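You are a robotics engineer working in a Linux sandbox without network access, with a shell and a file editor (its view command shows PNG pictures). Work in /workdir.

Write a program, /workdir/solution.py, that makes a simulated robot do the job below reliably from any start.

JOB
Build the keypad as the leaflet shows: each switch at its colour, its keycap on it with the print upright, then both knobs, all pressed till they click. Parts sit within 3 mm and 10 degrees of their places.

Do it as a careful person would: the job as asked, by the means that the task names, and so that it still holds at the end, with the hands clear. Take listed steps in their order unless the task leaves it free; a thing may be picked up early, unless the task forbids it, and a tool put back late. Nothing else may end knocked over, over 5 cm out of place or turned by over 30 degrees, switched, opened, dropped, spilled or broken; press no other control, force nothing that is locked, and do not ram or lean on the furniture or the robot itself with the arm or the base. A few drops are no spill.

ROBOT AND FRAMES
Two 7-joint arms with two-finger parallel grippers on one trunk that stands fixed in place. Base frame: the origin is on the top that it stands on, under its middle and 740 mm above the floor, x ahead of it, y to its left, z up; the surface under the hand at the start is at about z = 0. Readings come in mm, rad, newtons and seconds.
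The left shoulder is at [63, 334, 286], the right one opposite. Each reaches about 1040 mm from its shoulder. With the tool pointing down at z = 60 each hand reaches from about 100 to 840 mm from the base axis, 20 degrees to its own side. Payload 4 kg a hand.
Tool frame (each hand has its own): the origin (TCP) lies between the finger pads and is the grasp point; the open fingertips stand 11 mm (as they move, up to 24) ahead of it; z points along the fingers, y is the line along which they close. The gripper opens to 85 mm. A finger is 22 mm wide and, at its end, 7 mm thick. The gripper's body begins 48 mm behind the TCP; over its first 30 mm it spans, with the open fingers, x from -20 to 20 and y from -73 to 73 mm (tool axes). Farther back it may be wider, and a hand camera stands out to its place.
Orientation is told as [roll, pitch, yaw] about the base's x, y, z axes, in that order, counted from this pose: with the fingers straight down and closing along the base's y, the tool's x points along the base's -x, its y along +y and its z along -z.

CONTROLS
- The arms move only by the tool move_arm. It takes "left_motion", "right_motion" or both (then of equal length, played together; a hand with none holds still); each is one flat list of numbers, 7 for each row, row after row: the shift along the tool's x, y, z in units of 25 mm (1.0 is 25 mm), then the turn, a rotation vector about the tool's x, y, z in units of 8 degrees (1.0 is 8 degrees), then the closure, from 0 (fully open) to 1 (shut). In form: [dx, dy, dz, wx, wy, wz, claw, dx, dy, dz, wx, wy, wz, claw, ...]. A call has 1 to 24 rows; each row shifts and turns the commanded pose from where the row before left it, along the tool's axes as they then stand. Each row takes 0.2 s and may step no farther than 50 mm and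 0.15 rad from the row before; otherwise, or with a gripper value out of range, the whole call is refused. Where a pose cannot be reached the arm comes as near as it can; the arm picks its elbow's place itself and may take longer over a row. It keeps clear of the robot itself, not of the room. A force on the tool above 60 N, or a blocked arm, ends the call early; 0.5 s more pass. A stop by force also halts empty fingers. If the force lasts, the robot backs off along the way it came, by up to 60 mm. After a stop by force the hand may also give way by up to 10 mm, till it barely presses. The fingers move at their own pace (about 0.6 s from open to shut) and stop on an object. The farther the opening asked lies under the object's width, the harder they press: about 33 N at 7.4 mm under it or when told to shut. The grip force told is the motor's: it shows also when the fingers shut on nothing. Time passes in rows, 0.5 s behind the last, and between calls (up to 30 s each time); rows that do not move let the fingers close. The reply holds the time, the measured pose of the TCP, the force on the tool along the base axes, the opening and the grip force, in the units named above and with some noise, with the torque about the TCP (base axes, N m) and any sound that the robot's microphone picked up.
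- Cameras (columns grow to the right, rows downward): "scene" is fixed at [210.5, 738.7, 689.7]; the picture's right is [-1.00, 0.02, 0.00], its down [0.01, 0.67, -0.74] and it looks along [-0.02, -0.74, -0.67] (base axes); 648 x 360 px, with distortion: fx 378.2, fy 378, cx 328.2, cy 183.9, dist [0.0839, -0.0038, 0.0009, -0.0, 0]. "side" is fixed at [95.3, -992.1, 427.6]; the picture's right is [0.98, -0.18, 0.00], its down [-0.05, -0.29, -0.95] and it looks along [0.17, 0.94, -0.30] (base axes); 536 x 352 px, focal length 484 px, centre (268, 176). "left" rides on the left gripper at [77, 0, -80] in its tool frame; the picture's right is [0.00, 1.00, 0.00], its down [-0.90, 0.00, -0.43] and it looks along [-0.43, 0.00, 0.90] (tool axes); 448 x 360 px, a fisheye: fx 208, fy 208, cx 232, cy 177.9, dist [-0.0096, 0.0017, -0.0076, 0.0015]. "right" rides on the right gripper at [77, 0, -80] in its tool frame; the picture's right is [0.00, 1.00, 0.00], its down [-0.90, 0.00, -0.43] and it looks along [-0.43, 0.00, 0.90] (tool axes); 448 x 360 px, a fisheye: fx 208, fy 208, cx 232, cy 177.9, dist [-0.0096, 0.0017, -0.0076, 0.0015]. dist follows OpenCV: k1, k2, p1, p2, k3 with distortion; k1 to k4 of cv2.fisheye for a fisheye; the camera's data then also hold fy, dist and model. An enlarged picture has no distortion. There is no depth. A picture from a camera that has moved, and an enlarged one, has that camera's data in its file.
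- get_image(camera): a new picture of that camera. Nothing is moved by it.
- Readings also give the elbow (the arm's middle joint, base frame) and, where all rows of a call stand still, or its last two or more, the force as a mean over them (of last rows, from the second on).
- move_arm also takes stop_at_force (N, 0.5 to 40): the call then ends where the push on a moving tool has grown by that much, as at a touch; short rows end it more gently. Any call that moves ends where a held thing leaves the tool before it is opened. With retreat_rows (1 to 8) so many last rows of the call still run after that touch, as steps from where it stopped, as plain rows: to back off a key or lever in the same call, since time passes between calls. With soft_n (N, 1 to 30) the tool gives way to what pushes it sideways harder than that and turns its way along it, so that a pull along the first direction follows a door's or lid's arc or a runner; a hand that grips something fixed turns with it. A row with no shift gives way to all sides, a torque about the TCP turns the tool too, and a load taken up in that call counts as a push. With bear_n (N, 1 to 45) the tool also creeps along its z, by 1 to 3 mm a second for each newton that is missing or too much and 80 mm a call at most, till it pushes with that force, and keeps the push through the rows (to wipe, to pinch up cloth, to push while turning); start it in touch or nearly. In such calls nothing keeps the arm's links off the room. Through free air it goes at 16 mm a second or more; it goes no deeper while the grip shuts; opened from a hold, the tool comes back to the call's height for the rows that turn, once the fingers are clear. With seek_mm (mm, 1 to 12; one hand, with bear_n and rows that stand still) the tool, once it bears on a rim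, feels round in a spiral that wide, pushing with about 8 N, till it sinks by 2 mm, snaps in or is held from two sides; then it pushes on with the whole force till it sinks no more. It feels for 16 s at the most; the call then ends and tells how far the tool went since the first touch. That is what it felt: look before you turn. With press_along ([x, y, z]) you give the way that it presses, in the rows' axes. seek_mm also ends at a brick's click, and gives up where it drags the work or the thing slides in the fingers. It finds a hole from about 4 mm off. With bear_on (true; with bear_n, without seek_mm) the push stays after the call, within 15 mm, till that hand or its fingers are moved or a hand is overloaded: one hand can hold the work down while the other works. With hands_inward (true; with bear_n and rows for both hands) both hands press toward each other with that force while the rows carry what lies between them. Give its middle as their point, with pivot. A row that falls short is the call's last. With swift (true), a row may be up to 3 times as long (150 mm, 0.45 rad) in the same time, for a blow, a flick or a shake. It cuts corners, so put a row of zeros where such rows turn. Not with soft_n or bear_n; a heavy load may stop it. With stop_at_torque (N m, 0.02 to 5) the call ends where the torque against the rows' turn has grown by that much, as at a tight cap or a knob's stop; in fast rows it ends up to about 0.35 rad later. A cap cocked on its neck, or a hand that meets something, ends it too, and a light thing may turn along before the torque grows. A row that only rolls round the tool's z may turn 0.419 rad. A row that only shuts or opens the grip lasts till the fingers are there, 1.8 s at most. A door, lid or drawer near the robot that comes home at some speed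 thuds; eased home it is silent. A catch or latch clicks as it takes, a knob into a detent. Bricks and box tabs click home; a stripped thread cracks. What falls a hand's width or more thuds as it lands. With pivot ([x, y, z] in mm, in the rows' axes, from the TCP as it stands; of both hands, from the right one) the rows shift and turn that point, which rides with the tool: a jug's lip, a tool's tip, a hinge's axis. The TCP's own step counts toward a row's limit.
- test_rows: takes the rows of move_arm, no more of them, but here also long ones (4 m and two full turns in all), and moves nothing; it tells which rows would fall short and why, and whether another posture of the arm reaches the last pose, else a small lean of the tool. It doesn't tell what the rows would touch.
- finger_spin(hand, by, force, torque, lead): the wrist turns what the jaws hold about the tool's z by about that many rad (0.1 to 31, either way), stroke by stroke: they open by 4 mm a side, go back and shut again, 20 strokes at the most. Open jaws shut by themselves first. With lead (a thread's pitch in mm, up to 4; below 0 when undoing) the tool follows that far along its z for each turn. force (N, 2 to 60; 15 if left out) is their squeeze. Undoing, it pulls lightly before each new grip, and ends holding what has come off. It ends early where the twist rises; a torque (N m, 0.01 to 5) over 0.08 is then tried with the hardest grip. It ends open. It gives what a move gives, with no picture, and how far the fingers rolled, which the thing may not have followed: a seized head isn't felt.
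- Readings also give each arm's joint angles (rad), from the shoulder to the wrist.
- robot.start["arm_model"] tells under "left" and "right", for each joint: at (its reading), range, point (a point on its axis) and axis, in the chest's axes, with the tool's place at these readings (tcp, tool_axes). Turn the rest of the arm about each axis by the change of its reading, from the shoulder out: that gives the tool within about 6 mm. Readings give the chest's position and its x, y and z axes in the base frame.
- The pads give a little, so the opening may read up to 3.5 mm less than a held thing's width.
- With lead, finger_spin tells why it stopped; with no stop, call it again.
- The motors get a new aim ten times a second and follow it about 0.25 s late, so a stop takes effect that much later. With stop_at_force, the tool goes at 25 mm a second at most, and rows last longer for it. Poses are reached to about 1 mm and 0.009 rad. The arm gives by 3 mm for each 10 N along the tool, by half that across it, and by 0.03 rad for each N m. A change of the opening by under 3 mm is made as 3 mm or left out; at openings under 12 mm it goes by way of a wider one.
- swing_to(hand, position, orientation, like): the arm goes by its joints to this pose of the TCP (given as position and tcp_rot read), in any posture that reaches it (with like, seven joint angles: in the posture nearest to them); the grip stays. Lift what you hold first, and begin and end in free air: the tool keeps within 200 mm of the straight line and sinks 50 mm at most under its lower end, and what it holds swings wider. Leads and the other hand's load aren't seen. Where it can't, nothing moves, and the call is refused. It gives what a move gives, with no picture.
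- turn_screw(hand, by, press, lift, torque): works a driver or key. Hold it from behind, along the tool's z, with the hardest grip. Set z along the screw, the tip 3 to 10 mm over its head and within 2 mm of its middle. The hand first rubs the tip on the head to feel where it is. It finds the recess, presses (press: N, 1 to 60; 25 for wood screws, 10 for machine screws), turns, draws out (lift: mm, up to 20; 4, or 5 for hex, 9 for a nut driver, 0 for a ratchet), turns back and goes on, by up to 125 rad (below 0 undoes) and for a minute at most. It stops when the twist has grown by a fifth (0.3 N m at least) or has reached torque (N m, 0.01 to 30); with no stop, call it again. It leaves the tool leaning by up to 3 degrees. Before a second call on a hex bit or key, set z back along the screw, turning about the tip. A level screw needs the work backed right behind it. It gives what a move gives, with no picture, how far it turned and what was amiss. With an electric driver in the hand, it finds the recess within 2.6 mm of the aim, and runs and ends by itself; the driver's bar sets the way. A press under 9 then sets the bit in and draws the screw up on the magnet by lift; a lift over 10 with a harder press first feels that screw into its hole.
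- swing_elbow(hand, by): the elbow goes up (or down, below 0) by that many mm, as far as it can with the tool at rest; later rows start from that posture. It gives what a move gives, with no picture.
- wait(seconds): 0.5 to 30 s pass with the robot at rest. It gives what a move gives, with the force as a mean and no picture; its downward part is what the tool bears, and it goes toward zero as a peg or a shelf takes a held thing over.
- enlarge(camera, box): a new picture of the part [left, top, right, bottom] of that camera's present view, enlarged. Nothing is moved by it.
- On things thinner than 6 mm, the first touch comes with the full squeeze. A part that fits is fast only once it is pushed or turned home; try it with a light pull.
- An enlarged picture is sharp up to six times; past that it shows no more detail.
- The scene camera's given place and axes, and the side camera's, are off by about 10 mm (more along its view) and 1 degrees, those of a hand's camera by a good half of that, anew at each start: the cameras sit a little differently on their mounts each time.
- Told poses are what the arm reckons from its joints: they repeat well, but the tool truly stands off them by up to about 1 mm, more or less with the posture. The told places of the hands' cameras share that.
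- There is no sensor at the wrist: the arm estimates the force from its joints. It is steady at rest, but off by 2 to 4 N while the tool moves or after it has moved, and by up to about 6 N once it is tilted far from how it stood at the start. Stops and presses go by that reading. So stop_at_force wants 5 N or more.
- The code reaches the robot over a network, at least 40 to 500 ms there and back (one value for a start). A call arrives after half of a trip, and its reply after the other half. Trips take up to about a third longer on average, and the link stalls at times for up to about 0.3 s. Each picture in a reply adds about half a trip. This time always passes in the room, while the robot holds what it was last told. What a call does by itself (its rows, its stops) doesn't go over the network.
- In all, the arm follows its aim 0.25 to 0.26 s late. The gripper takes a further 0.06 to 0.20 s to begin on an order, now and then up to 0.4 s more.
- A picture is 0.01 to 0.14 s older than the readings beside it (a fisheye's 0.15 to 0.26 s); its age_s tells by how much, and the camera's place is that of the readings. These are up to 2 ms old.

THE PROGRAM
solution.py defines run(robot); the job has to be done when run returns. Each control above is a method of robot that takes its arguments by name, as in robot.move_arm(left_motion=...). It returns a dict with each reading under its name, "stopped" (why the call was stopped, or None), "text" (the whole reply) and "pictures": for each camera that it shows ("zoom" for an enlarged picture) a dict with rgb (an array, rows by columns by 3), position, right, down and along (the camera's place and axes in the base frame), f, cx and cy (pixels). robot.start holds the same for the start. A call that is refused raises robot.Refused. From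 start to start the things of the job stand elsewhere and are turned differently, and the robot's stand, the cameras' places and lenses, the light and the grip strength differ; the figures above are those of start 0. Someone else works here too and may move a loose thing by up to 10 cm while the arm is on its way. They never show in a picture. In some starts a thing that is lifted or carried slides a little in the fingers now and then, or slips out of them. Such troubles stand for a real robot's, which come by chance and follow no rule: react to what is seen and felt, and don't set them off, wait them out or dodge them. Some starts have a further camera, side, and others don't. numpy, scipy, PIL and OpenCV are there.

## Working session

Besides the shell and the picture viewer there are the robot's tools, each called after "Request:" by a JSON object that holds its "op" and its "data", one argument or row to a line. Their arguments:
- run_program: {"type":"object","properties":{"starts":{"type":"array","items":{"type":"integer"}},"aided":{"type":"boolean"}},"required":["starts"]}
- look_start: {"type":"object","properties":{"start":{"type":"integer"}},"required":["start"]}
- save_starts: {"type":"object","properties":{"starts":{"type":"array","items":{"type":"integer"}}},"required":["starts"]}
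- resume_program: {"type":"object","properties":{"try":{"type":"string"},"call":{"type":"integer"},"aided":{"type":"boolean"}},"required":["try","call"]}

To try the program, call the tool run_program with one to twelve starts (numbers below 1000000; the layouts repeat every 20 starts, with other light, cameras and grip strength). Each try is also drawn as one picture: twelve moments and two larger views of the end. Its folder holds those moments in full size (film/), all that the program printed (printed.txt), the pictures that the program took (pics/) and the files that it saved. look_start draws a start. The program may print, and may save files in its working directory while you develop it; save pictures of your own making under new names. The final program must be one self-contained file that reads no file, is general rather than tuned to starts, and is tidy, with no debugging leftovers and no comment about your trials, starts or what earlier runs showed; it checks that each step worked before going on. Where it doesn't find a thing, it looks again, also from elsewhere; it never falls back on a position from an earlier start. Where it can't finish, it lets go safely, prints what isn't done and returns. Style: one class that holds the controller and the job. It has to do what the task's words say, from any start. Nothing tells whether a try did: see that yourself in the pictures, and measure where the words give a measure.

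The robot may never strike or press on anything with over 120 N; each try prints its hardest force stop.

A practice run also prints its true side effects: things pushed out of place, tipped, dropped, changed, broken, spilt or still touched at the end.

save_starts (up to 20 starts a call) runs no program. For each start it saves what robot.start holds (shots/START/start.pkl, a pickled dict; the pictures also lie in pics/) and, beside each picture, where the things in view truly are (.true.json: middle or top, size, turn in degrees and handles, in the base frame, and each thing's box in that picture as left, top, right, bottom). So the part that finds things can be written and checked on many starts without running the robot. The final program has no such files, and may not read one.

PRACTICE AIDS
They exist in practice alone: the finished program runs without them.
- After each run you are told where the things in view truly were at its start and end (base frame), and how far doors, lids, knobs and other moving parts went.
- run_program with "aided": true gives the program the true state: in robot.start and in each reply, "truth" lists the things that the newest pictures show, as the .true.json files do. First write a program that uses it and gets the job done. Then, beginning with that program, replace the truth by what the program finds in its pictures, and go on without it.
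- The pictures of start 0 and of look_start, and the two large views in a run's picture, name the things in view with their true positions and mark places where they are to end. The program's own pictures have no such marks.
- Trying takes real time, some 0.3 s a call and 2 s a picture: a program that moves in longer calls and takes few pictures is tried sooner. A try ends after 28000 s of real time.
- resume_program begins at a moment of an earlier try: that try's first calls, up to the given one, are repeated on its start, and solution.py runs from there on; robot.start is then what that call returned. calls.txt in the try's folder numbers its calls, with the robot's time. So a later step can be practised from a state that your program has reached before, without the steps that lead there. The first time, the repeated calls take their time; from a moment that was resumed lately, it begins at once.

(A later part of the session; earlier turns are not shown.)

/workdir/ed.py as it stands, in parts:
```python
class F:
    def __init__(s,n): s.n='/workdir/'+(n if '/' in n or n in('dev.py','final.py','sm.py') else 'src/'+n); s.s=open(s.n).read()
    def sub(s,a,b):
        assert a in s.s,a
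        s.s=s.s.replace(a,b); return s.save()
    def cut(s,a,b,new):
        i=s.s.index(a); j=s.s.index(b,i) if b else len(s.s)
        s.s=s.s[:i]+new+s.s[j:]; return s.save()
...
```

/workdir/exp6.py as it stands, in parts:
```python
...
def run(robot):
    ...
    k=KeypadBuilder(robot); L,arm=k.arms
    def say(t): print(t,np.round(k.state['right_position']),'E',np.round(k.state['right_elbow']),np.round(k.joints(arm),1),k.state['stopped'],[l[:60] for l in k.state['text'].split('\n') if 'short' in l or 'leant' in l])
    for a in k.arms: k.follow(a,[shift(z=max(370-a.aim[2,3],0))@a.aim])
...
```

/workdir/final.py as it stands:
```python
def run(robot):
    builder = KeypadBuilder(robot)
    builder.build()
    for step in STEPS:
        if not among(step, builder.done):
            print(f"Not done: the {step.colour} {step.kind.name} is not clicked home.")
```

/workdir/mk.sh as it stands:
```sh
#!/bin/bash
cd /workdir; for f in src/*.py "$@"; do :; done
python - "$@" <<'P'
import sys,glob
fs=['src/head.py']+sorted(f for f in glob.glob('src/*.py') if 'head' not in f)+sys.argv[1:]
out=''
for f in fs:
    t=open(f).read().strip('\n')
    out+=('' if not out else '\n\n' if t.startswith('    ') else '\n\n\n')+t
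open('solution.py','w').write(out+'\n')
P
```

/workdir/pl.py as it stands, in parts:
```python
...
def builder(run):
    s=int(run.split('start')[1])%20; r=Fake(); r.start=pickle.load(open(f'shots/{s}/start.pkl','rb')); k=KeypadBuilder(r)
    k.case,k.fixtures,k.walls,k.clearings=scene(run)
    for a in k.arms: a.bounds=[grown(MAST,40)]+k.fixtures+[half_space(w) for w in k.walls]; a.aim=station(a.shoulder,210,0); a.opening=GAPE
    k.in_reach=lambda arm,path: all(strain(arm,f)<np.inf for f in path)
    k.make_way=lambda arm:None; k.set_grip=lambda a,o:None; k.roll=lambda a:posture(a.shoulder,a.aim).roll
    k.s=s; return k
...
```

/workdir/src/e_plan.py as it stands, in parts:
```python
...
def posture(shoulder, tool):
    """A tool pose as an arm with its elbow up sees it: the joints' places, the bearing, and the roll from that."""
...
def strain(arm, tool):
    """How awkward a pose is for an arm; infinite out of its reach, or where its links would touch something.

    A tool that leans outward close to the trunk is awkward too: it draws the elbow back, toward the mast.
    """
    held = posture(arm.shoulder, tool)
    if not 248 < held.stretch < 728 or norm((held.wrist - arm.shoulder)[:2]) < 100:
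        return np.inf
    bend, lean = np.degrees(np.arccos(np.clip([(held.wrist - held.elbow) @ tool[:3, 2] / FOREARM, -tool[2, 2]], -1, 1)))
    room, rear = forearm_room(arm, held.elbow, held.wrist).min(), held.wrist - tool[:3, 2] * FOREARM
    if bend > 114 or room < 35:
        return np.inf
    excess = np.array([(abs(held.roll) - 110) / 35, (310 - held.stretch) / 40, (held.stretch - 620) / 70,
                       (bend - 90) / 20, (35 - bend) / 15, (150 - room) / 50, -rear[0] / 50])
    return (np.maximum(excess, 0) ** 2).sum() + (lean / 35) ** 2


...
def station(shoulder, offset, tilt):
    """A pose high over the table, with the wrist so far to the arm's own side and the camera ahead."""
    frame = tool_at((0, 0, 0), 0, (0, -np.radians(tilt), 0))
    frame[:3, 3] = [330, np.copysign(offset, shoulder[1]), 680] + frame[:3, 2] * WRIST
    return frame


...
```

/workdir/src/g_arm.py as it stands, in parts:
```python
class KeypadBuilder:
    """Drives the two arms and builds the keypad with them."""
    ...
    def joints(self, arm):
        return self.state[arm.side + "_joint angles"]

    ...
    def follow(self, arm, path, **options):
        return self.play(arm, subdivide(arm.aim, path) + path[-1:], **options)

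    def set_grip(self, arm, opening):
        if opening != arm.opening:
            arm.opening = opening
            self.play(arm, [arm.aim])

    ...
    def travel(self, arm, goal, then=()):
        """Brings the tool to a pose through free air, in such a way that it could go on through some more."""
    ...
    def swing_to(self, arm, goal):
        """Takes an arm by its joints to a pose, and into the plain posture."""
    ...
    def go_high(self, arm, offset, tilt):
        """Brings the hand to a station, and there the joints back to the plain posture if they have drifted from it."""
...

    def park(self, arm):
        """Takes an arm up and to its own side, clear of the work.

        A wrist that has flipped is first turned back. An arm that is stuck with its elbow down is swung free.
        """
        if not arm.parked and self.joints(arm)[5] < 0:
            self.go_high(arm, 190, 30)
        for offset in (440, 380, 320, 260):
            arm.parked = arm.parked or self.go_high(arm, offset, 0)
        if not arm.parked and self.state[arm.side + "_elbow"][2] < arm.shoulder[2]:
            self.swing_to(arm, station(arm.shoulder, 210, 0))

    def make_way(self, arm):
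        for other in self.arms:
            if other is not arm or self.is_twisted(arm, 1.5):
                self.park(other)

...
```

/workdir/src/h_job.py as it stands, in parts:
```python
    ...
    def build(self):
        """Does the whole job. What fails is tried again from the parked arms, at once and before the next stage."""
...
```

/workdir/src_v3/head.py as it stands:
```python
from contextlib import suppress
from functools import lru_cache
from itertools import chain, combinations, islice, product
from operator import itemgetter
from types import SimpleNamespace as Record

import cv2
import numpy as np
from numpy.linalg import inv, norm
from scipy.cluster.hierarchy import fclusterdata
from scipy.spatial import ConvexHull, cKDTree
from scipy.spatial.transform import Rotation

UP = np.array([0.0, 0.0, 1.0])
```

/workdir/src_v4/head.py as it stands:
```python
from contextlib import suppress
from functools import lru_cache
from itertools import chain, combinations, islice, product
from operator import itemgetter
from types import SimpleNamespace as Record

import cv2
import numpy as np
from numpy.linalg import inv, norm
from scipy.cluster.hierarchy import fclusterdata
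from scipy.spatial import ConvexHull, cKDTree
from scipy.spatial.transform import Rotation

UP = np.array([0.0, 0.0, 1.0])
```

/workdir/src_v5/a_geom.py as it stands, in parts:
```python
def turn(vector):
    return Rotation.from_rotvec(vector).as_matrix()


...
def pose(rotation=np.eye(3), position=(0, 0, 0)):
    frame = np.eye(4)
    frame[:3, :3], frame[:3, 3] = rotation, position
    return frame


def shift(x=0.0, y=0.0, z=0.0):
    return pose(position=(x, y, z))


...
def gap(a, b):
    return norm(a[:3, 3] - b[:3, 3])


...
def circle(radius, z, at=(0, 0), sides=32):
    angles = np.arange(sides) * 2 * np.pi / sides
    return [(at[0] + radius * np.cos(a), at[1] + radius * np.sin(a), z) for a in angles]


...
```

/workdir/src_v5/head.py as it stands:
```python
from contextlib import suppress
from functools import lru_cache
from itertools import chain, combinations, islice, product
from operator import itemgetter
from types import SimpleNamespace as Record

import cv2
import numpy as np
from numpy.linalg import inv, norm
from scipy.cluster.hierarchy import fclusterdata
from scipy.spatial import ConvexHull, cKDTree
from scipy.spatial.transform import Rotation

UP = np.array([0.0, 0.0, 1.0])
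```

Request:
{"op": "run_program", "data": {
  "starts": [52,40,41,42]
}}

```text
start 52: the program ran to its end; ended at 1189 s after 1149 calls; force stops 0; side effects: none; picture: runs/024_start52/film.png
truly, at the start (base frame, mm): keypad case middle [150.0, 112.0, 18.0], turned 174.0 degrees; red key switch middle [287.0, 342.0, 18.0], turned -90.0 degrees; red keycap middle [314.0, -126.0, 11.0], turned -72.0 degrees; orange key switch middle [189.0, 309.0, 9.0], turned -5.0 degrees; orange keycap middle [277.0, 44.0, 5.0], turned 108.0 degrees; yellow key switch middle [311.0, 174.0, 9.0], turned -40.0 degrees; yellow keycap middle [307.0, -32.0, 11.0], turned -147.0 degrees; green key switch middle [187.0, 394.0, 8.0], turned -62.0 degrees; green keycap middle [90.0, -53.0, 5.0], turned -153.0 degrees; teal key switch middle [193.0, 205.0, 9.0], turned -27.0 degrees; teal keycap middle [94.0, -13.0, 5.0], turned 131.0 degrees; blue key switch middle [320.0, 267.0, 8.0], turned 79.0 degrees; blue keycap middle [329.0, -196.0, 9.0], turned 13.0 degrees; purple key switch middle [266.0, 324.0, 12.0], turned 163.0 degrees; purple keycap middle [150.0, -49.0, 5.0], turned -123.0 degrees; pink key switch middle [397.0, 339.0, 9.0], turned -147.0 degrees
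truly, at the end (base frame, mm): keypad case middle [149.0, 108.0, 18.0], turned 173.0 degrees; red key switch middle [199.0, 76.0, 23.0], turned -97.0 degrees; red keycap middle [199.0, 76.0, 33.0], turned 172.0 degrees; orange key switch middle [177.0, 79.0, 23.0], turned -8.0 degrees; orange keycap middle [177.0, 79.0, 33.0], turned 173.0 degrees; yellow key switch middle [156.0, 82.0, 23.0], turned -7.0 degrees; yellow keycap middle [156.0, 82.0, 33.0], turned 173.0 degrees; green key switch middle [134.0, 85.0, 23.0], turned 173.0 degrees; green keycap middle [134.0, 85.0, 33.0], turned 173.0 degrees; teal key switch middle [205.0, 124.0, 23.0], turned -7.0 degrees; teal keycap middle [205.0, 124.0, 33.0], turned 173.0 degrees; blue key switch middle [184.0, 127.0, 23.0], turned -7.0 degrees; blue keycap middle [184.0, 127.0, 33.0], turned 173.0 degrees; purple key switch middle [162.0, 130.0, 23.0], turned 173.0 degrees; purple keycap middle [162.0, 130.0, 33.0], turned 173.0 degrees; pink key switch middle [140.0, 132.0, 23.0], turned -97.0 degrees
undone [] calls 1149 real 980
cpu 107

start 40: the program ran to its end; ended at 1278 s after 936 calls; force stops 0; side effects: none; picture: runs/024_start40/film.png
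truly, at the start (base frame, mm): keypad case middle [179.0, 17.0, 18.0], turned 132.0 degrees; red key switch middle [409.0, 281.0, 12.0], turned -5.0 degrees; red keycap middle [369.0, -166.0, 5.0], turned -146.0 degrees; orange key switch middle [200.0, 183.0, 9.0], turned -46.0 degrees; orange keycap middle [162.0, -178.0, 5.0], turned -53.0 degrees; yellow key switch middle [297.0, 121.0, 9.0], turned -67.0 degrees; yellow keycap middle [287.0, -114.0, 11.0], turned -84.0 degrees; green key switch middle [96.0, 246.0, 9.0], turned 20.0 degrees; green keycap middle [270.0, -250.0, 11.0], turned -154.0 degrees; teal key switch middle [295.0, 171.0, 9.0], turned -23.0 degrees; teal keycap middle [212.0, -118.0, 8.0], turned 46.0 degrees; blue key switch middle [408.0, 82.0, 9.0], turned 167.0 degrees; blue keycap middle [175.0, -294.0, 5.0], turned 145.0 degrees; purple key switch middle [175.0, 232.0, 9.0], turned -37.0 degrees; purple keycap middle [243.0, -202.0, 11.0], turned -2.0 degrees; pink key switch middle [383.0, 378.0, 9.0], turned 23.0 degrees
truly, at the end (base frame, mm): keypad case middle [179.0, 16.0, 18.0], turned 132.0 degrees; red key switch middle [196.0, -41.0, 23.0], turned -138.0 degrees; red keycap middle [196.0, -41.0, 33.0], turned 132.0 degrees; orange key switch middle [181.0, -25.0, 23.0], turned -48.0 degrees; orange keycap middle [181.0, -25.0, 33.0], turned 132.0 degrees; yellow key switch middle [167.0, -9.0, 23.0], turned -48.0 degrees; yellow keycap middle [167.0, -9.0, 33.0], turned 132.0 degrees; green key switch middle [152.0, 8.0, 23.0], turned 132.0 degrees; green keycap middle [152.0, 8.0, 33.0], turned 132.0 degrees; teal key switch middle [232.0, -9.0, 23.0], turned -48.0 degrees; teal keycap middle [232.0, -9.0, 33.0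], turned 132.0 degrees; blue key switch middle [217.0, 7.0, 23.0], turned 132.0 degrees; blue keycap middle [217.0, 7.0, 33.0], turned 132.0 degrees; purple key switch middle [202.0, 23.0, 23.0], turned -48.0 degrees; purple keycap middle [202.0, 23.0, 33.0], turned 132.0 degrees; pink key switch middle [188.0, 40.0, 23.0], turned 42.0 degrees
undone [] calls 936 real 1020
cpu 108

start 41: the program ran to its end; ended at 1209 s after 1096 calls; force stops 0; side effects: none; picture: runs/024_start41/film.png
truly, at the start (base frame, mm): keypad case middle [133.0, 134.0, 18.0], turned -57.0 degrees; red key switch middle [425.0, 358.0, 9.0], turned -93.0 degrees; red keycap middle [360.0, -45.0, 10.0], turned 58.0 degrees; orange key switch middle [261.0, 275.0, 9.0], turned 110.0 degrees; orange keycap middle [293.0, 42.0, 11.0], turned -4.0 degrees; yellow key switch middle [260.0, 226.0, 9.0], turned -159.0 degrees; yellow keycap middle [328.0, 183.0, 5.0], turned 81.0 degrees; green key switch middle [190.0, 521.0, 9.0], turned -25.0 degrees; green keycap middle [283.0, -70.0, 10.0], turned -60.0 degrees; teal key switch middle [296.0, 302.0, 8.0], turned 34.0 degrees; teal keycap middle [293.0, 86.0, 11.0], turned -95.0 degrees; blue key switch middle [236.0, 402.0, 9.0], turned -6.0 degrees; blue keycap middle [443.0, -88.0, 5.0], turned 138.0 degrees; purple key switch middle [245.0, 477.0, 9.0], turned 142.0 degrees; purple keycap middle [194.0, -36.0, 5.0], turned -62.0 degrees; pink key switch middle [456.0, 555.0, 9.0], turned -165.0 degrees
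truly, at the end (base frame, mm): keypad case middle [131.0, 130.0, 18.0], turned -56.0 degrees; red key switch middle [122.0, 189.0, 23.0], turned 34.0 degrees; red keycap middle [122.0, 189.0, 33.0], turned -56.0 degrees; orange key switch middle [134.0, 171.0, 23.0], turned 123.0 degrees; orange keycap middle [134.0, 171.0, 33.0], turned -57.0 degrees; yellow key switch middle [146.0, 153.0, 23.0], turned -146.0 degrees; yellow keycap middle [146.0, 153.0, 33.0], turned -56.0 degrees; green key switch middle [159.0, 134.0, 23.0], turned -146.0 degrees; green keycap middle [159.0, 134.0, 33.0], turned -56.0 degrees; teal key switch middle [82.0, 163.0, 23.0], turned 124.0 degrees; teal keycap middle [82.0, 163.0, 33.0], turned -56.0 degrees; blue key switch middle [94.0, 144.0, 23.0], turned 34.0 degrees; blue keycap middle [94.0, 144.0, 33.0], turned -56.0 degrees; purple key switch middle [106.0, 126.0, 23.0], turned 33.0 degrees; purple keycap middle [106.0, 126.0, 33.0], turned -57.0 degrees; pink key switch middle [119.0, 108.0, 23.0], turned -56.0 degrees
undone [] calls 1096 real 1010
cpu 148

start 42: the program ran to its end; ended at 3623 s after 5401 calls; force stops 1, the hardest at 67 N; side effects: none; picture: runs/024_start42/film.png
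truly, at the start (base frame, mm): keypad case middle [216.0, 222.0, 18.0], turned -71.0 degrees; red key switch middle [237.0, 430.0, 18.0], turned -103.0 degrees; red keycap middle [249.0, 7.0, 11.0], turned 60.0 degrees; orange key switch middle [136.0, 409.0, 9.0], turned 86.0 degrees; orange keycap middle [47.0, 117.0, 5.0], turned -92.0 degrees; yellow key switch middle [237.0, 354.0, 18.0], turned -90.0 degrees; yellow keycap middle [318.0, 223.0, 5.0], turned 73.0 degrees; green key switch middle [64.0, 410.0, 9.0], turned 162.0 degrees; green keycap middle [164.0, -113.0, 5.0], turned 165.0 degrees; teal key switch middle [113.0, 251.0, 9.0], turned 95.0 degrees; teal keycap middle [32.0, 161.0, 5.0], turned 30.0 degrees; blue key switch middle [292.0, 389.0, 8.0], turned -154.0 degrees; blue keycap middle [286.0, -61.0, 5.0], turned 111.0 degrees; purple keycap middle [112.0, 4.0, 5.0], turned -113.0 degrees; pink key switch middle [300.0, 441.0, 9.0], turned 153.0 degrees; pink keycap middle [237.0, 42.0, 11.0], turned -85.0 degrees
truly, at the end (base frame, mm): keypad case middle [216.0, 220.0, 18.0], turned -72.0 degrees; red key switch middle [222.0, 280.0, 23.0], turned -162.0 degrees; red keycap middle [249.0, 7.0, 11.0], turned 60.0 degrees; orange key switch middle [229.0, 259.0, 23.0], turned 108.0 degrees; orange keycap middle [47.0, 117.0, 5.0], turned -92.0 degrees; yellow key switch middle [236.0, 238.0, 23.0], turned -72.0 degrees; yellow keycap middle [318.0, 223.0, 5.0], turned 73.0 degrees; green key switch middle [243.0, 217.0, 23.0], turned -162.0 degrees; green keycap middle [164.0, -113.0, 5.0], turned 165.0 degrees; teal key switch middle [177.0, 264.0, 23.0], turned -162.0 degrees; teal keycap middle [32.0, 161.0, 5.0], turned 30.0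 degrees; blue key switch middle [287.0, 389.0, 8.0], turned -155.0 degrees; blue keycap middle [286.0, -61.0, 5.0], turned 111.0 degrees; purple key switch middle [150.0, 540.0, 9.0], turned 103.0 degrees; purple keycap middle [112.0, 4.0, 5.0], turned -113.0 degrees; pink key switch middle [300.0, 441.0, 9.0], turned 153.0 degrees
undone ['blue-switch', 'purple-switch', 'pink-switch', 'red-keycap', 'orange-keycap', 'yellow-keycap', 'green-keycap', 'teal-keycap', 'blue-keycap', 'purple-keycap', 'pink-keycap', 'black-knob', 'black-knob'] calls 5401 real 3400
cpu 205
```

```bash
cd /workdir && python sm.py runs/024_start42 | cut -c1-330 | head -40; grep -n "HARD\|leant\|SW " runs/024_start42/log.txt | cut -c1-260 | head -30
```

```text
== runs/024_start42 short 960 ', 'pink-switch', 'red-keycap', 'orange-keycap', 'yellow-keycap', 'green-keycap', 'teal-keycap', 'blue-keycap', 'purple-keycap', 'pink-keycap', 'black-knob', 'black-knob'] calls 5401 real 3400
cpu 205
   plain: 
   110 red-switch  i L15 P i R d2.1 *25
   180 orange-switch  i L30 P i R15 P i R36 T! SEC! I! S! i i L60 P i R36 d3.6 d3.9 d5.2 d1.6 *25
   510 yellow-switch  i i I! R d0.3 *25
   574 green-switch  i L45 P i R38 d1.6 *25
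   650 teal-switch  i R30 P i R d1.5 *25
   726 blue-switch  i R15 P I! S! S! I! I! I! FAIL!
   937 blue-switch  S! S! I! I! I! FAIL!
   1079 purple-switch  I! S! S! I! i C! C! FAIL!
   1338 purple-switch  i C! C! FAIL!
   1519 pink-switch  {(row 7: the arm would meet the other arm} {row 10: the arm would meet the other arm} I! S! S! I! {upper arm leant on something, up to 11 N} HARD left hardest press of base, trunk or arm so far: 39 N [292.8, 359.6, 107.5] {upper arm leant on something, up to 41 N} { upper arm leant on something, up to 5 N} H
   1717 pink-switch  S! S! FAIL!
   1773 blue-switch  I! S! S! FAIL!
   2006 purple-switch  I! S! S! FAIL!
   2261 pink-switch  S! S! FAIL!
   2317 red-keycap  I! S! S! FAIL!
   2558 red-keycap  I! S! S! FAIL!
   2750 orange-keycap  I! S! S! FAIL!
   2950 orange-keycap  I! S! S! FAIL!
   3193 yellow-keycap  I! S! S! FAIL!
   3445 yellow-keycap  I! S! S! FAIL!
   3637 green-keycap  I! S! S! FAIL!
   3864 green-keycap  S! S! FAIL!
   3920 teal-keycap  I! S! S! FAIL!
   4138 teal-keycap  S! S! FAIL!
   4194 red-keycap  S! S! FAIL!
   4250 orange-keycap  I! S! S! FAIL!
   4493 yellow-keycap  S! S! FAIL!
   4549 green-keycap  S! S! FAIL!
   4605 teal-keycap  S! S! FAIL!
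   4661 black-knob  I! S! S! FAIL!
   4924 black-knob  I! S! S! FAIL!
   5161 black-knob  S! S! FAIL!
   5225 black-knob  S! S! FAIL!
   5281 black-knob  S! S! FAIL!
   5337 black-knob  S! S! FAIL!
4: 104   SW swing_to right [ 0.8 -0.1  0.5  1.8  0.2  1.  -0.3] -> [ 0.1 -0.1  0.   1.7  0.1  1.  -0.2] [20.0, -341.0, 705.1] None
38: 185   SW swing_to right [ 0.1 -0.1  0.5  1.7  0.   1.5  0.3] -> [-0.4 -0.1  0.   1.7 -0.   1.5  0.4] [37.0, -327.2, 706.0] None
49: 233   SW swing_to left [ 1.8  0.5  2.   1.7 -0.6  1.2  0.2] -> [ 0.6 -0.   0.1  1.7  0.3  1.  -0.6] [53.9, 340.0, 706.0] None
50: 236   SW swing_to left [ 0.2 -0.1  0.6  1.7  0.   1.5  0.3] -> [-0.4 -0.1 -0.   1.7  0.   1.5  0.4] [37.9, 326.1, 705.9] None
71: 309    SW swing_to left [-0.1 -0.  -0.5  1.7 -0.1  1.7 -0.4] -> [ 0.2 -0.  -0.2  1.7 -0.1  1.7 -0.4] [45.0, 338.9, 705.9] None
81: 414   SW swing_to right [ 0.8 -0.2  1.   1.7  0.1  1.5  0.2] -> [-0.2 -0.1  0.1  1.7  0.   1.5  0.4] [36.1, -329.9, 706.1] None
90: 441   SW swing_to left [-0.9  0.  -1.4  1.7  0.3  1.  -0.6] -> [-0.5  0.  -1.   1.7  0.3  1.  -0.5] [51.9, 335.0, 707.0] None
93: 455   SW swing_to left [-0.8 -0.  -0.4  1.7 -0.   1.5  0.4] -> [-0.6 -0.1 -0.2  1.7 -0.   1.5  0.4] [39.0, 322.0, 706.2] None
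132: 535   SW swing_elbow right [ 1.6  0.9  0.5  1.2 -0.4  1.1 -0.5] -> [ 1.4  0.9  0.1  1.2 -0.1  1.1 -0.8] [126.1, -15.9, 558.0] None
152: 579   SW swing_to right [ 0.1 -0.1  0.4  1.7  0.   1.5  0.4] -> [-0.3 -0.1  0.1  1.7 -0.   1.5  0.4] [36.0, -327.1, 706.1] None
202: 716    SW swing_elbow right [ 1.7  1.   0.6  1.2 -0.6  1.2 -0.7] -> [ 1.6  0.9  0.4  1.2 -0.4  1.1 -0.8] [66.2, 7.1, 537.8] None
214: 733   SW swing_to right [ 0.9 -0.2  1.1  1.7  0.2  1.5  0.2] -> [-0.3 -0.1  0.1  1.7  0.   1.5  0.4] [37.0, -329.0, 706.0] None
776:1560   SW swing_to left [ 0.2 -0.1  0.5  1.7  0.   1.5  0.3] -> [-0.4 -0.1  0.   1.7  0.   1.5  0.4] [37.9, 326.9, 705.9] None
795:1583    SW swing_to left [ 1.6  0.2  1.   1.5  0.2  1.1 -0.7] -> [ 0.9  0.1  0.2  1.5  0.3  1.1 -0.8] [97.0, 289.9, 702.9] None
796:1600    SW swing_to left [ 0.6 -0.1  0.4  1.8  0.2  1.  -0.3] -> [ 0.1 -0.1 -0.   1.7  0.1  1.  -0.2] [21.1, 340.9, 705.1] None
816:1661   > left [321.3, 356.9, 78.2] F [-0.7, 0.7, 0.1] w 30.1  ['the left upper arm leant on something, up to 11 N', 'stopped in row 4 (left hand): the arm was blocked (hand on the other arm); the commanded pose is now the measured one']
826:1672   HARD left hardest press of base, trunk or arm so far: 39 N [292.8, 359.6, 107.5] [224.0, 413.9, 664.2]
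827:1672   > left [292.8, 359.6, 107.5] F [25.2, 9.9, -2.5] w 28.5  ['the left upper arm leant on something, up to 41 N']
831:1677   > left [355.5, 354.9, 93.6] F [-1.6, -1.0, -1.2] w 30.1  ['the left upper arm leant on something, up to 5 N']
832:1680   HARD left hardest press of base, trunk or arm so far: 138 N [337.4, 452.5, 89.9] [225.0, 347.0, 672.9]
833:1680   > left [337.4, 452.5, 89.9] F [13.6, -26.6, -15.2] w 29.1  ['the left upper arm leant on something, up to 143 N', 'stopped in row 4 (left hand): the force on the tool passed its limit at 67 N (the readings are from after the stop) (hand on the o']
837:1685   > left [340.9, 348.6, 111.0] F [0.1, 1.7, 0.4] w 30.1  ['the left upper arm leant on something, up to 75 N']
850:1702   > left [312.3, 454.4, 98.9] F [13.5, 10.7, 0.5] w 29.6  ['the left upper arm leant on something, up to 94 N', 'stopped in row 8 (left hand): the arm was blocked (upper arm on the other arm); the commanded pose is now the measured one']
851:1704   > left [317.9, 450.6, 101.7] F [12.5, -5.7, 2.7] w 30.4  ['the left upper arm leant on something, up to 49 N', 'stopped in row 1 (left hand): the arm was blocked (upper arm on the other arm); the commanded pose is now the measured one']
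855:1709   > left [321.4, 457.2, 103.0] F [4.1, 16.2, -3.1] w 29.1  ['the left upper arm leant on something, up to 81 N', 'stopped in row 2 (left hand): the arm was blocked (upper arm on the other arm); the commanded pose is now the measured one']
858:1711  > left [324.4, 430.9, 370.1] F [-1.1, 0.9, -0.9] w 30.1  ['the left upper arm leant on something, up to 15 N']
```

```bash
cd /workdir && sed -n 212,262p runs/024_start42/log.txt | cut -c1-230; python - <<'P'
import numpy as np
np.set_printoptions(suppress=True,linewidth=200,precision=2)
J=np.load('runs/024_start42/joints.npy')
for r in J[(J[:,0]>735)&(J[:,0]<900)]: print(int(r[0]),'LR'[1-int(r[1])],r[2:5].round(),r[5:8].round(),r[8:].round(2))
P
```

```text
 726  = fit -> True
 726  fit blue-switch
 733   SW swing_to right [ 0.9 -0.2  1.1  1.7  0.2  1.5  0.2] -> [-0.3 -0.1  0.1  1.7  0.   1.5  0.4] [37.0, -329.0, 706.0] None
 740   . identify (switch [299.6 393.4  11.4 127.5  28.8 -99.7] 0.83)
 740   = inspect blue@[292. 390.   9.] switch T104 -> True
 745   = choose blue@[292. 390.   9.] switch T104 blue-switch -> PLAN right blue lean15 yaw-155 open26 cost0.8 held[  -8.8    0.    24.  -128.5    0.  -126.1] spinNone goal[315.  42.  23.] gl50 T39
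 745   take PLAN right blue lean15 yaw-155 open26 cost0.8 held[  -8.8    0.    24.  -128.5    0.  -126.1] spinNone goal[315.  42.  23.] gl50 T39
 756    > right [286.9, 388.7, 32.0] F [-0.6, -0.6, 1.3] w 26.4 7 []
 756    = feel right [287.5 388.3  31.4 -39.  164.3   0.5] -> 0.92
 758   = take -> True
 758   put_down right blue-switch ([315.   41.8  23.4 -97.5 -97.5 -45.5])
 759    > right [282.7, 387.4, 32.4] F [0.4, 0.6, -0.1] w 15.7 7 ['stopped in row 21 (rig']
 759    = feel right [283.7 387.7  24.3 -39.  164.4   0.5] -> 8.17
 762   ~ left hand would fall short: row 1, 2, 3, 4, 5, 6 (row 1: the arm would meet the other arm; short by 8.0 mm and 0.035 rad; another posture of the arm r
 763   ~ left hand would fall short: row 2, 3, 4, 5, 6 (row 2: the arm would meet the other arm; short by 73.0 mm and 0.244 rad; another posture of the arm rea
 764   ~ left hand would fall short: row 2, 3, 4, 5, 6 (row 2: the arm would meet the other arm; short by 63.0 mm and 0.367 rad; another posture of the arm rea
 765   ~ left hand would fall short: row 3, 4, 5, 6 (row 3: the arm would meet the other arm; short by 83.0 mm and 0.559 rad; another posture of the arm reache
 766   ~ left hand would fall short: row 4, 5, 6 (row 4: the arm would meet the other arm; short by 13.0 mm and 0.122 rad; another posture of the arm reaches t
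 767   ~ left hand would fall short: row 5, 6 (row 5: the arm would meet the other arm; short by 22.0 mm and 0.0 rad; another posture of the arm reaches the la
 768   ~ left hand would fall short: row 2, 3, 4, 5, 6, 7 (row 2: the arm would meet the other arm; short by 65.0 mm and 0.855 rad; another posture of the arm 
 769   ~ left hand would fall short: row 2, 3, 4, 5, 6, 7 (row 2: the arm would meet the other arm; short by 85.0 mm and 0.925 rad; another posture of the arm 
 770   ~ left hand would fall short: row 2, 3, 4, 5, 6, 7 (row 2: the arm would meet the other arm; short by 49.0 mm and 0.785 rad; another posture of the arm 
 771   ~ left hand would fall short: row 1, 2, 3, 4, 5 (row 1: the arm would meet the other arm; short by 37.0 mm and 0.07 rad; no clear posture reaches the la
 772   ~ left hand would fall short: row 1, 2, 3, 4, 5 (row 1: the arm would meet the other arm; short by 55.0 mm and 0.07 rad; no clear posture reaches the la
 773   ~ left hand would fall short: row 1, 2, 3, 4, 5 (row 1: the arm would meet the other arm; short by 17.0 mm and 0.035 rad; no clear posture reaches the l
 774   ~ left hand would fall short: row 1, 2, 3, 4 (row 1: the arm would meet the other arm; short by 23.0 mm and 0.122 rad; another posture of the arm reache
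 775   ~ left hand would fall short: row 1, 2, 3, 4 (row 1: the arm would meet the other arm; short by 51.0 mm and 0.07 rad; another posture of the arm reaches
 776   ~ left hand would fall short: row 1, 2, 3, 4, 5 (row 1: the arm would meet the other arm; short by 8.0 mm and 0.052 rad; another posture of the arm reac
 777   ~ left hand would fall short: row 1, 2, 3, 4, 5 (row 1: the arm would meet the other arm; short by 18.0 mm and 0.052 rad; no clear posture reaches the l
 778   ~ left hand would fall short: row 3, 4, 5 (row 3: the arm would meet the other arm; short by 4.0 mm and 0.017 rad; no clear posture reaches the last pos
 779   ~ left hand would fall short: row 2, 3, 4, 5 (row 2: the arm would meet the other arm; short by 90.0 mm and 0.349 rad; no clear posture reaches the last
 780   ~ left hand would fall short: row 2, 3, 4, 5, 6 (row 2: the arm would meet the other arm; short by 80.0 mm and 0.489 rad; no clear posture reaches the l
 781   ~ left hand would fall short: row 4, 5, 6 (row 4: the arm would meet the other arm; short by 6.0 mm and 0.07 rad; no clear posture reaches the last pose
 782   ~ left hand would fall short: row 2, 3, 4, 5, 6 (row 2: the arm would meet the other arm; short by 27.0 mm and 0.192 rad; no clear posture reaches the l
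 783   ~ left hand would fall short: row 1, 2, 3, 4, 5, 6, 7 (row 1: the arm would meet the other arm; short by 6.0 mm and 0.087 rad; no clear posture reaches 
 784   ~ left hand would fall short: row 2, 3, 4, 5, 6, 7 (row 2: the arm would meet the other arm; short by 86.0 mm and 0.942 rad; no clear posture reaches th
 785   ~ left hand would fall short: row 2, 3, 4, 5, 6, 7 (row 2: the arm would meet the other arm; short by 57.0 mm and 0.89 rad; no clear posture reaches the
 787   ~ left hand would fall short: row 2, 3, 4 (row 2: the arm would meet the other arm; short by 51.0 mm and 0.367 rad; another posture of the arm reaches t
 788   ~ left hand would fall short: row 3, 4 (row 3: the arm would meet the other arm; short by 27.0 mm and 0.262 rad; another posture of the arm reaches the 
 789   ~ left hand would fall short: row 2, 3, 4, 5 (row 2: the arm would meet the other arm; short by 37.0 mm and 0.297 rad; another posture of the arm reache
 790   ~ left hand would fall short: row 1, 2, 3, 4 (row 1: the arm would meet the other arm; short by 30.0 mm and 0.122 rad; no clear posture reaches the last
 791   ~ left hand would fall short: row 1, 2, 3, 4 (row 1: the arm would meet the other arm; short by 56.0 mm and 0.052 rad; no clear posture reaches the last
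 792   ~ left hand would fall short: row 1, 2, 3, 4, 5 (row 1: the arm would meet the other arm; short by 14.0 mm and 0.07 rad; no clear posture reaches the la
 793   ~ left hand would fall short: row 3, 4, 5 (row 3: the arm would meet the other arm; short by 12.0 mm and 0.035 rad; another posture of the arm reaches t
 794   ~ left hand would fall short: row 3, 4, 5 (row 3: the arm would meet the other arm; short by 20.0 mm and 0.14 rad; another posture of the arm reaches th
 795   ~ left hand would fall short: row 4, 5 (row 4: the arm would meet the other arm; short by 23.0 mm and 0.0 rad; another posture of the arm reaches the la
 795   = inspect blue@[287. 389.   8.] -> False
 795   survey ((210 -15) (80 -15) (80 30) (190 30))
 796    ~ left hand would fall short: row 2 (row 2: the arm would meet the other arm; short by 48.0 mm and 0.052 rad; no clear posture reaches the last pose fro
 797    ~ left hand would fall short: row 2 (row 2: the arm would meet the other arm; short by 12.0 mm and 0.087 rad; no clear posture reaches the last pose fro
 798    ~ left hand would fall short: row 2 (row 2: the arm would meet the other arm; short by 48.0 mm and 0.052 rad; no clear posture reaches the last pose fro
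736 L [254. 280.  82.] [215. 230. 664.] [ 0.6   0.45  0.23  2.33  0.05  0.7  -2.  ]
739 L [305. 370.  69.] [263. 267. 649.] [ 0.33  0.52  0.3   2.26  0.13  0.65 -1.73]
742 L [321. 416. 277.] [ 62. 336. 707.] [ 0.02  0.    0.24  1.97  0.1   1.24 -0.33]
743 L [331. 440. 372.] [ 34. 335. 706.] [-0.03 -0.07  0.34  1.71  0.02  1.49  0.36]
746 R [ 331. -440.  371.] [  37. -329.  706.] [-0.26 -0.06  0.12  1.71  0.    1.49  0.39]
748 R [ 333. -189.  288.] [  48. -338.  706.] [ 0.18 -0.03 -0.28  1.95 -0.01  1.13  1.  ]
749 R [328.  98. 192.] [ 226. -197.  649.] [ 0.7   0.54 -0.56  1.64  0.49  0.96  1.32]
750 R [327. 352. 109.] [236.   8. 465.] [ 1.11  1.14 -0.59  0.73  0.77  1.25  2.04]
753 R [280. 385.  54.] [204.  43. 419.] [ 1.22  1.26 -0.56  0.62  0.78  1.24  1.98]
755 R [284. 388.  47.] [192.  60. 372.] [ 1.26  1.37 -0.58  0.32  0.74  1.42  2.15]
756 R [287. 389.  32.] [193.  62. 363.] [ 1.26  1.4  -0.57  0.32  0.74  1.4   2.15]
757 R [287. 389.  32.] [193.  62. 363.] [ 1.26  1.4  -0.57  0.32  0.74  1.4   2.15]
758 R [283. 388.  64.] [186.  61. 376.] [ 1.28  1.36 -0.57  0.29  0.74  1.46  2.17]
759 R [283. 387.  32.] [191.  62. 367.] [ 1.26  1.38 -0.56  0.35  0.74  1.39  2.13]
760 R [283. 387.  32.] [191.  62. 367.] [ 1.26  1.39 -0.56  0.35  0.74  1.39  2.13]
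761 R [280. 388.  59.] [187.  61. 378.] [ 1.27  1.36 -0.56  0.32  0.73  1.44  2.15]
786 R [280. 387.  58.] [187.  61. 378.] [ 1.27  1.36 -0.56  0.32  0.73  1.44  2.15]
803 L [472. 110. 409.] [ 95. 320. 705.] [ 0.43  0.09 -0.27  1.55  0.35  1.15 -0.76]
804 L [484.  80. 413.] [114. 307. 703.] [ 0.5   0.14 -0.29  1.5   0.44  1.15 -0.89]
812 L [485. 190. 413.] [ 53. 338. 707.] [ 0.3  -0.02 -0.17  1.67  0.26  1.03 -0.55]
820 L [485. 289. 413.] [ 20. 342. 705.] [ 0.16 -0.1   0.02  1.74  0.09  0.98 -0.18]
828 L [330. 439. 371.] [ 34. 335. 706.] [-0.03 -0.07  0.34  1.72  0.02  1.49  0.36]
830 L [276. 440. 376.] [ 35. 335. 706.] [-0.04 -0.06  0.33  1.71  0.08  1.65  0.36]
847 L [435. 139. 389.] [ 79. 328. 706.] [ 0.38  0.05 -0.24  1.61  0.22  1.21 -0.67]
855 L [383. 290. 376.] [ 20. 341. 705.] [ 0.15 -0.1   0.    1.75  0.02  1.32 -0.15]
863 L [460. 441. 400.] [ 35. 335. 706.] [-0.04 -0.06  0.33  1.71 -0.16  1.09  0.43]
871 L [330. 440. 371.] [ 34. 334. 706.] [-0.06 -0.07  0.31  1.71  0.02  1.49  0.36]
```

View /workdir/runs/024_start42/film.png

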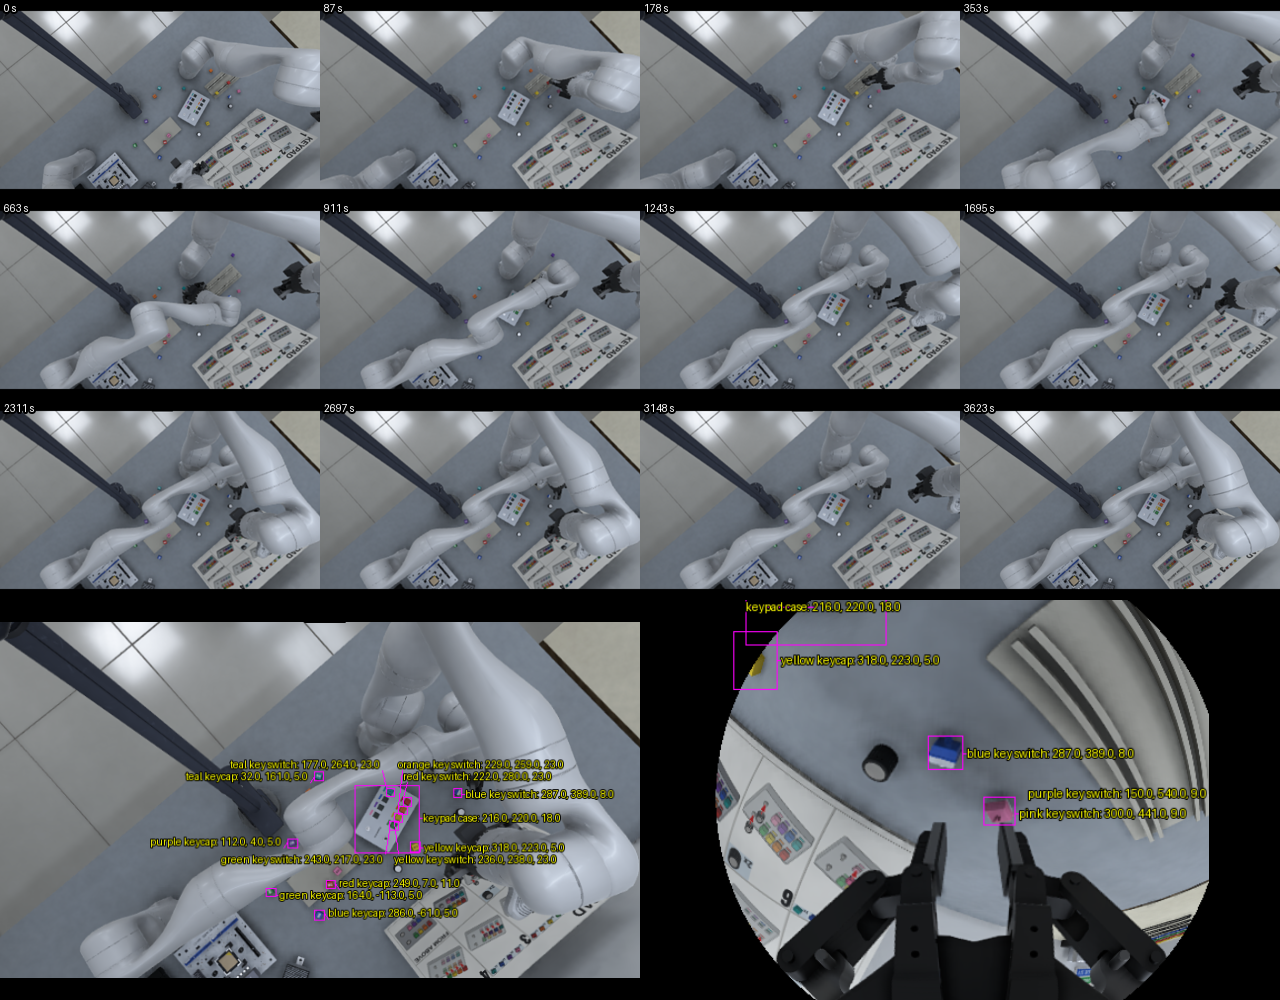

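```bash
cd /workdir && python - <<'P'
from ed import F
e=F('e_plan.py')
e.sub('''    excess = np.array([(abs(held.roll) - 110) / 35, (310 - held.stretch) / 40, (held.stretch - 620) / 70,
                       (bend - 90) / 20, (35 - bend) / 15, (150 - room) / 50, -rear[0] / 50])''','''    excess = np.array([(abs(held.roll) - 110) / 35, (bend - 90) / 20, (35 - bend) / 15, (150 - room) / 50, -rear[0] / 50,
                       (310 - held.stretch) / 40, (held.stretch - 620) / 70, (held.stretch - 680) / 13])'''.replace(', -rear[0] / 50,\n                       (310 - held.stretch) / 40, (held.stretch - 620) / 70, (held.stretch - 680) / 13]',',\n                       (310 - held.stretch) / 40, (held.stretch - 620) / 70, (held.stretch - 680) / 13, -rear[0] / 50]'))
g=F('g_arm.py')
g.cut('''    def park(self''','''    def make_way(''','''    def edge_toward(self, arm, goal):
        """Takes one short step up, and as nearly toward a pose as it can."""
        steps = [shift(*aside) @ arm.aim for aside in [(0, 0, 70), *circle(70, 25, sides=8)]]
        return any(self.travel(arm, step) for step in sorted(steps, key=lambda step: gap(step, goal))[:5])

    def park(self, arm):
        """Takes an arm up and to its own side, clear of the work. A wrist that has flipped is first turned back.

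        For want of a whole way there it goes step by step, and at the last by its joints.
        """
        if not arm.parked and self.joints(arm)[5] < 0:
            self.go_high(arm, 190, 30)
        home = station(arm.shoulder, 260, 0)
        for attempt in range(8):
            arm.parked = arm.parked or any(self.go_high(arm, offset, 0) for offset in (440, 380, 320, 260))
            if arm.parked:
                return
            if attempt > 4 or not self.edge_toward(arm, home):
                self.swing_to(arm, home)
        raise RuntimeError(f"the {arm.side} arm finds no way out")

''')
f=F('final.py')
f.sub('''    builder.build()
''','''    try:
        builder.build()
    except RuntimeError as trouble:
        print(f"Gave up: {trouble}.")
''')
P
cat > exp7.py <<'P'
def run(robot):
    np.set_printoptions(suppress=True,precision=2,linewidth=200)
    k=KeypadBuilder(robot); L,arm=k.arms
    def say(t): print(t,np.round(k.state['right_position']),'E',np.round(k.state['right_elbow']),np.round(k.joints(arm),1),k.state['stopped'],[l[:60] for l in k.state['text'].split('\n') if 'short' in l or 'leant' in l])
    for a in k.arms: k.follow(a,[shift(z=max(370-a.aim[2,3],0))@a.aim])
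    k.park(L); k.set_grip(arm,28); k.park(arm)
    T=pose(turn(np.radians([-39,164.3,0.5])),[280,388,59])
    print(posture(arm.shoulder,T).stretch)
    k.travel(arm,shift(30,-60,50)@T); k.follow(arm,[T]); say('there')
    print('route',k.go_high(arm,440,0)); e=k.edge_toward
    def edge(a,g):
        r=e(a,g); say('edge %s'%r); return r
    k.edge_toward=edge
    k.park(arm); say('parked')
P
awk 'length>120' src/*.py; grep -n "excess = " -A2 src/e_plan.py; ./mk.sh exp7.py
```

```text
94:    excess = np.array([(abs(held.roll) - 110) / 35, (bend - 90) / 20, (35 - bend) / 15, (150 - room) / 50,
95-                       (310 - held.stretch) / 40, (held.stretch - 620) / 70, (held.stretch - 680) / 13, -rear[0] / 50])
96-    return (np.maximum(excess, 0) ** 2).sum() + (lean / 35) ** 2
```

Request:
{"op": "run_program", "data": {
  "starts": [42]
}}

```text
start 42: the program ran to its end; ended at 41 s after 23 calls; force stops 0; side effects: none; picture: runs/025_start42/film.png
truly, at the start (base frame, mm): keypad case middle [216.0, 222.0, 18.0], turned -71.0 degrees; red key switch middle [237.0, 430.0, 18.0], turned -103.0 degrees; red keycap middle [249.0, 7.0, 11.0], turned 60.0 degrees; orange key switch middle [136.0, 409.0, 9.0], turned 86.0 degrees; orange keycap middle [47.0, 117.0, 5.0], turned -92.0 degrees; yellow key switch middle [237.0, 354.0, 18.0], turned -90.0 degrees; yellow keycap middle [318.0, 223.0, 5.0], turned 73.0 degrees; green key switch middle [64.0, 410.0, 9.0], turned 162.0 degrees; green keycap middle [164.0, -113.0, 5.0], turned 165.0 degrees; teal key switch middle [113.0, 251.0, 9.0], turned 95.0 degrees; teal keycap middle [32.0, 161.0, 5.0], turned 30.0 degrees; blue key switch middle [292.0, 389.0, 8.0], turned -154.0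 degrees; blue keycap middle [286.0, -61.0, 5.0], turned 111.0 degrees; purple keycap middle [112.0, 4.0, 5.0], turned -113.0 degrees; pink key switch middle [300.0, 441.0, 9.0], turned 153.0 degrees; pink keycap middle [237.0, 42.0, 11.0], turned -85.0 degrees
truly, at the end (base frame, mm): keypad case middle [216.0, 222.0, 18.0], turned -71.0 degrees; red key switch middle [237.0, 430.0, 18.0], turned -103.0 degrees; red keycap middle [249.0, 7.0, 11.0], turned 60.0 degrees; orange key switch middle [136.0, 409.0, 9.0], turned 86.0 degrees; orange keycap middle [47.0, 117.0, 5.0], turned -92.0 degrees; yellow key switch middle [237.0, 354.0, 18.0], turned -90.0 degrees; yellow keycap middle [318.0, 223.0, 5.0], turned 73.0 degrees; green keycap middle [164.0, -113.0, 5.0], turned 165.0 degrees; teal key switch middle [113.0, 251.0, 9.0], turned 95.0 degrees; teal keycap middle [32.0, 161.0, 5.0], turned 30.0 degrees; blue key switch middle [292.0, 389.0, 8.0], turned -154.0 degrees; blue keycap middle [286.0, -61.0, 5.0], turned 111.0 degrees; purple key switch middle [150.0, 540.0, 9.0], turned 103.0 degrees; purple keycap middle [112.0, 4.0, 5.0], turned -113.0 degrees; pink key switch middle [300.0, 441.0, 9.0], turned 153.0 degrees; pink keycap middle [237.0, 42.0, 11.0], turned -85.0 degrees
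724.9889381649576
there [280. 388.  60.] E [190.  60. 374.] [ 1.3  1.4 -0.7  0.3  0.8  1.5  2.1] None []
route False
edge True [280. 318.  85.] E [244.  -0. 472.] [ 1.1  1.1 -0.7  0.9  0.8  1.3  1.9] None []
parked [ 330. -440.  370.] E [  37. -327.  706.] [-0.4 -0.1  0.   1.7 -0.   1.5  0.4] None []
```

```bash
cd /workdir && ./mk.sh dev.py && python -c "import solution" && python sm.py runs/024_start52 runs/024_start40 runs/024_start41 | cut -c1-200 | grep -v "^cpu" | head -50
```

```text
== runs/024_start52 short 0 undone [] calls 1149 real 980
   plain: Rd0.3 Rd0.9 Rd0.8 Rd1.0 Rd0.8 Rd0.5 Rd0.2 Rd0.8 Rd0.6 Rd1.2
   239 green-switch  i R30 T! i L30 P i R36 d4.3 d4.8 d4.1 d0.4 *25
   405 blue-switch  i R15 P i R30 P i R39 d0.7 *25
   506 purple-switch  i L30 P i R36 d0.8 *25
   581 pink-switch  i L P i R d1.2 *25
   765 green-keycap  i i L15 P i R d0.4 *25
   845 teal-keycap  i L30 P i R d1.0 *25
   918 blue-keycap  i R29 P i R d0.1 *25
   981 purple-keycap  i R P i R d1.1 *25
== runs/024_start40 short 0 undone [] calls 936 real 1020
   plain: Rd1.2 Rd1.5 Rd1.5 Rd1.3 Rd1.3 Ld1.4 Ld1.1 Ld0.6 Ld0.2 Ld0.1 Ld0.8 Ld-0.0 Ld1.2 Ld1.5
   110 red-switch  i i R P i R30 P i R36 d1.1 *25
   287 green-switch  i R15 P i R d0.8 *25
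   655 teal-keycap  i L15 d0.7 *25
   801 black-knob  i L30 P i L45 P i L d0.4 tips! *40
== runs/024_start41 short 0 undone [] calls 1096 real 1010
   plain: Rd0.6 Rd0.7 Rd0.2 Rd-0.9 Rd1.3 Rd0.7 Rd1.0
   111 red-switch  i i L P i R d1.5 *25
   192 orange-switch  i i R *7 d-0.0
   266 green-switch  i i L15 P i R d1.0 *25
   344 teal-switch  i i R P i R30 P i R37 d1.0 *25
   456 blue-switch  i R15 P i R d1.5 *25
   526 purple-switch  i i L15 P i R d1.1 *25
   606 pink-switch  i i L P i R d0.4 *25
   682 red-keycap  i R26 d0.2 *25
   796 green-keycap  i L28 P i R d-0.1 *25
   1016 black-knob  i R d1.6 *25 {heard: pop} *
   1049 black-knob  i L d1.1 *25 {heard: pop} tips! *25
```

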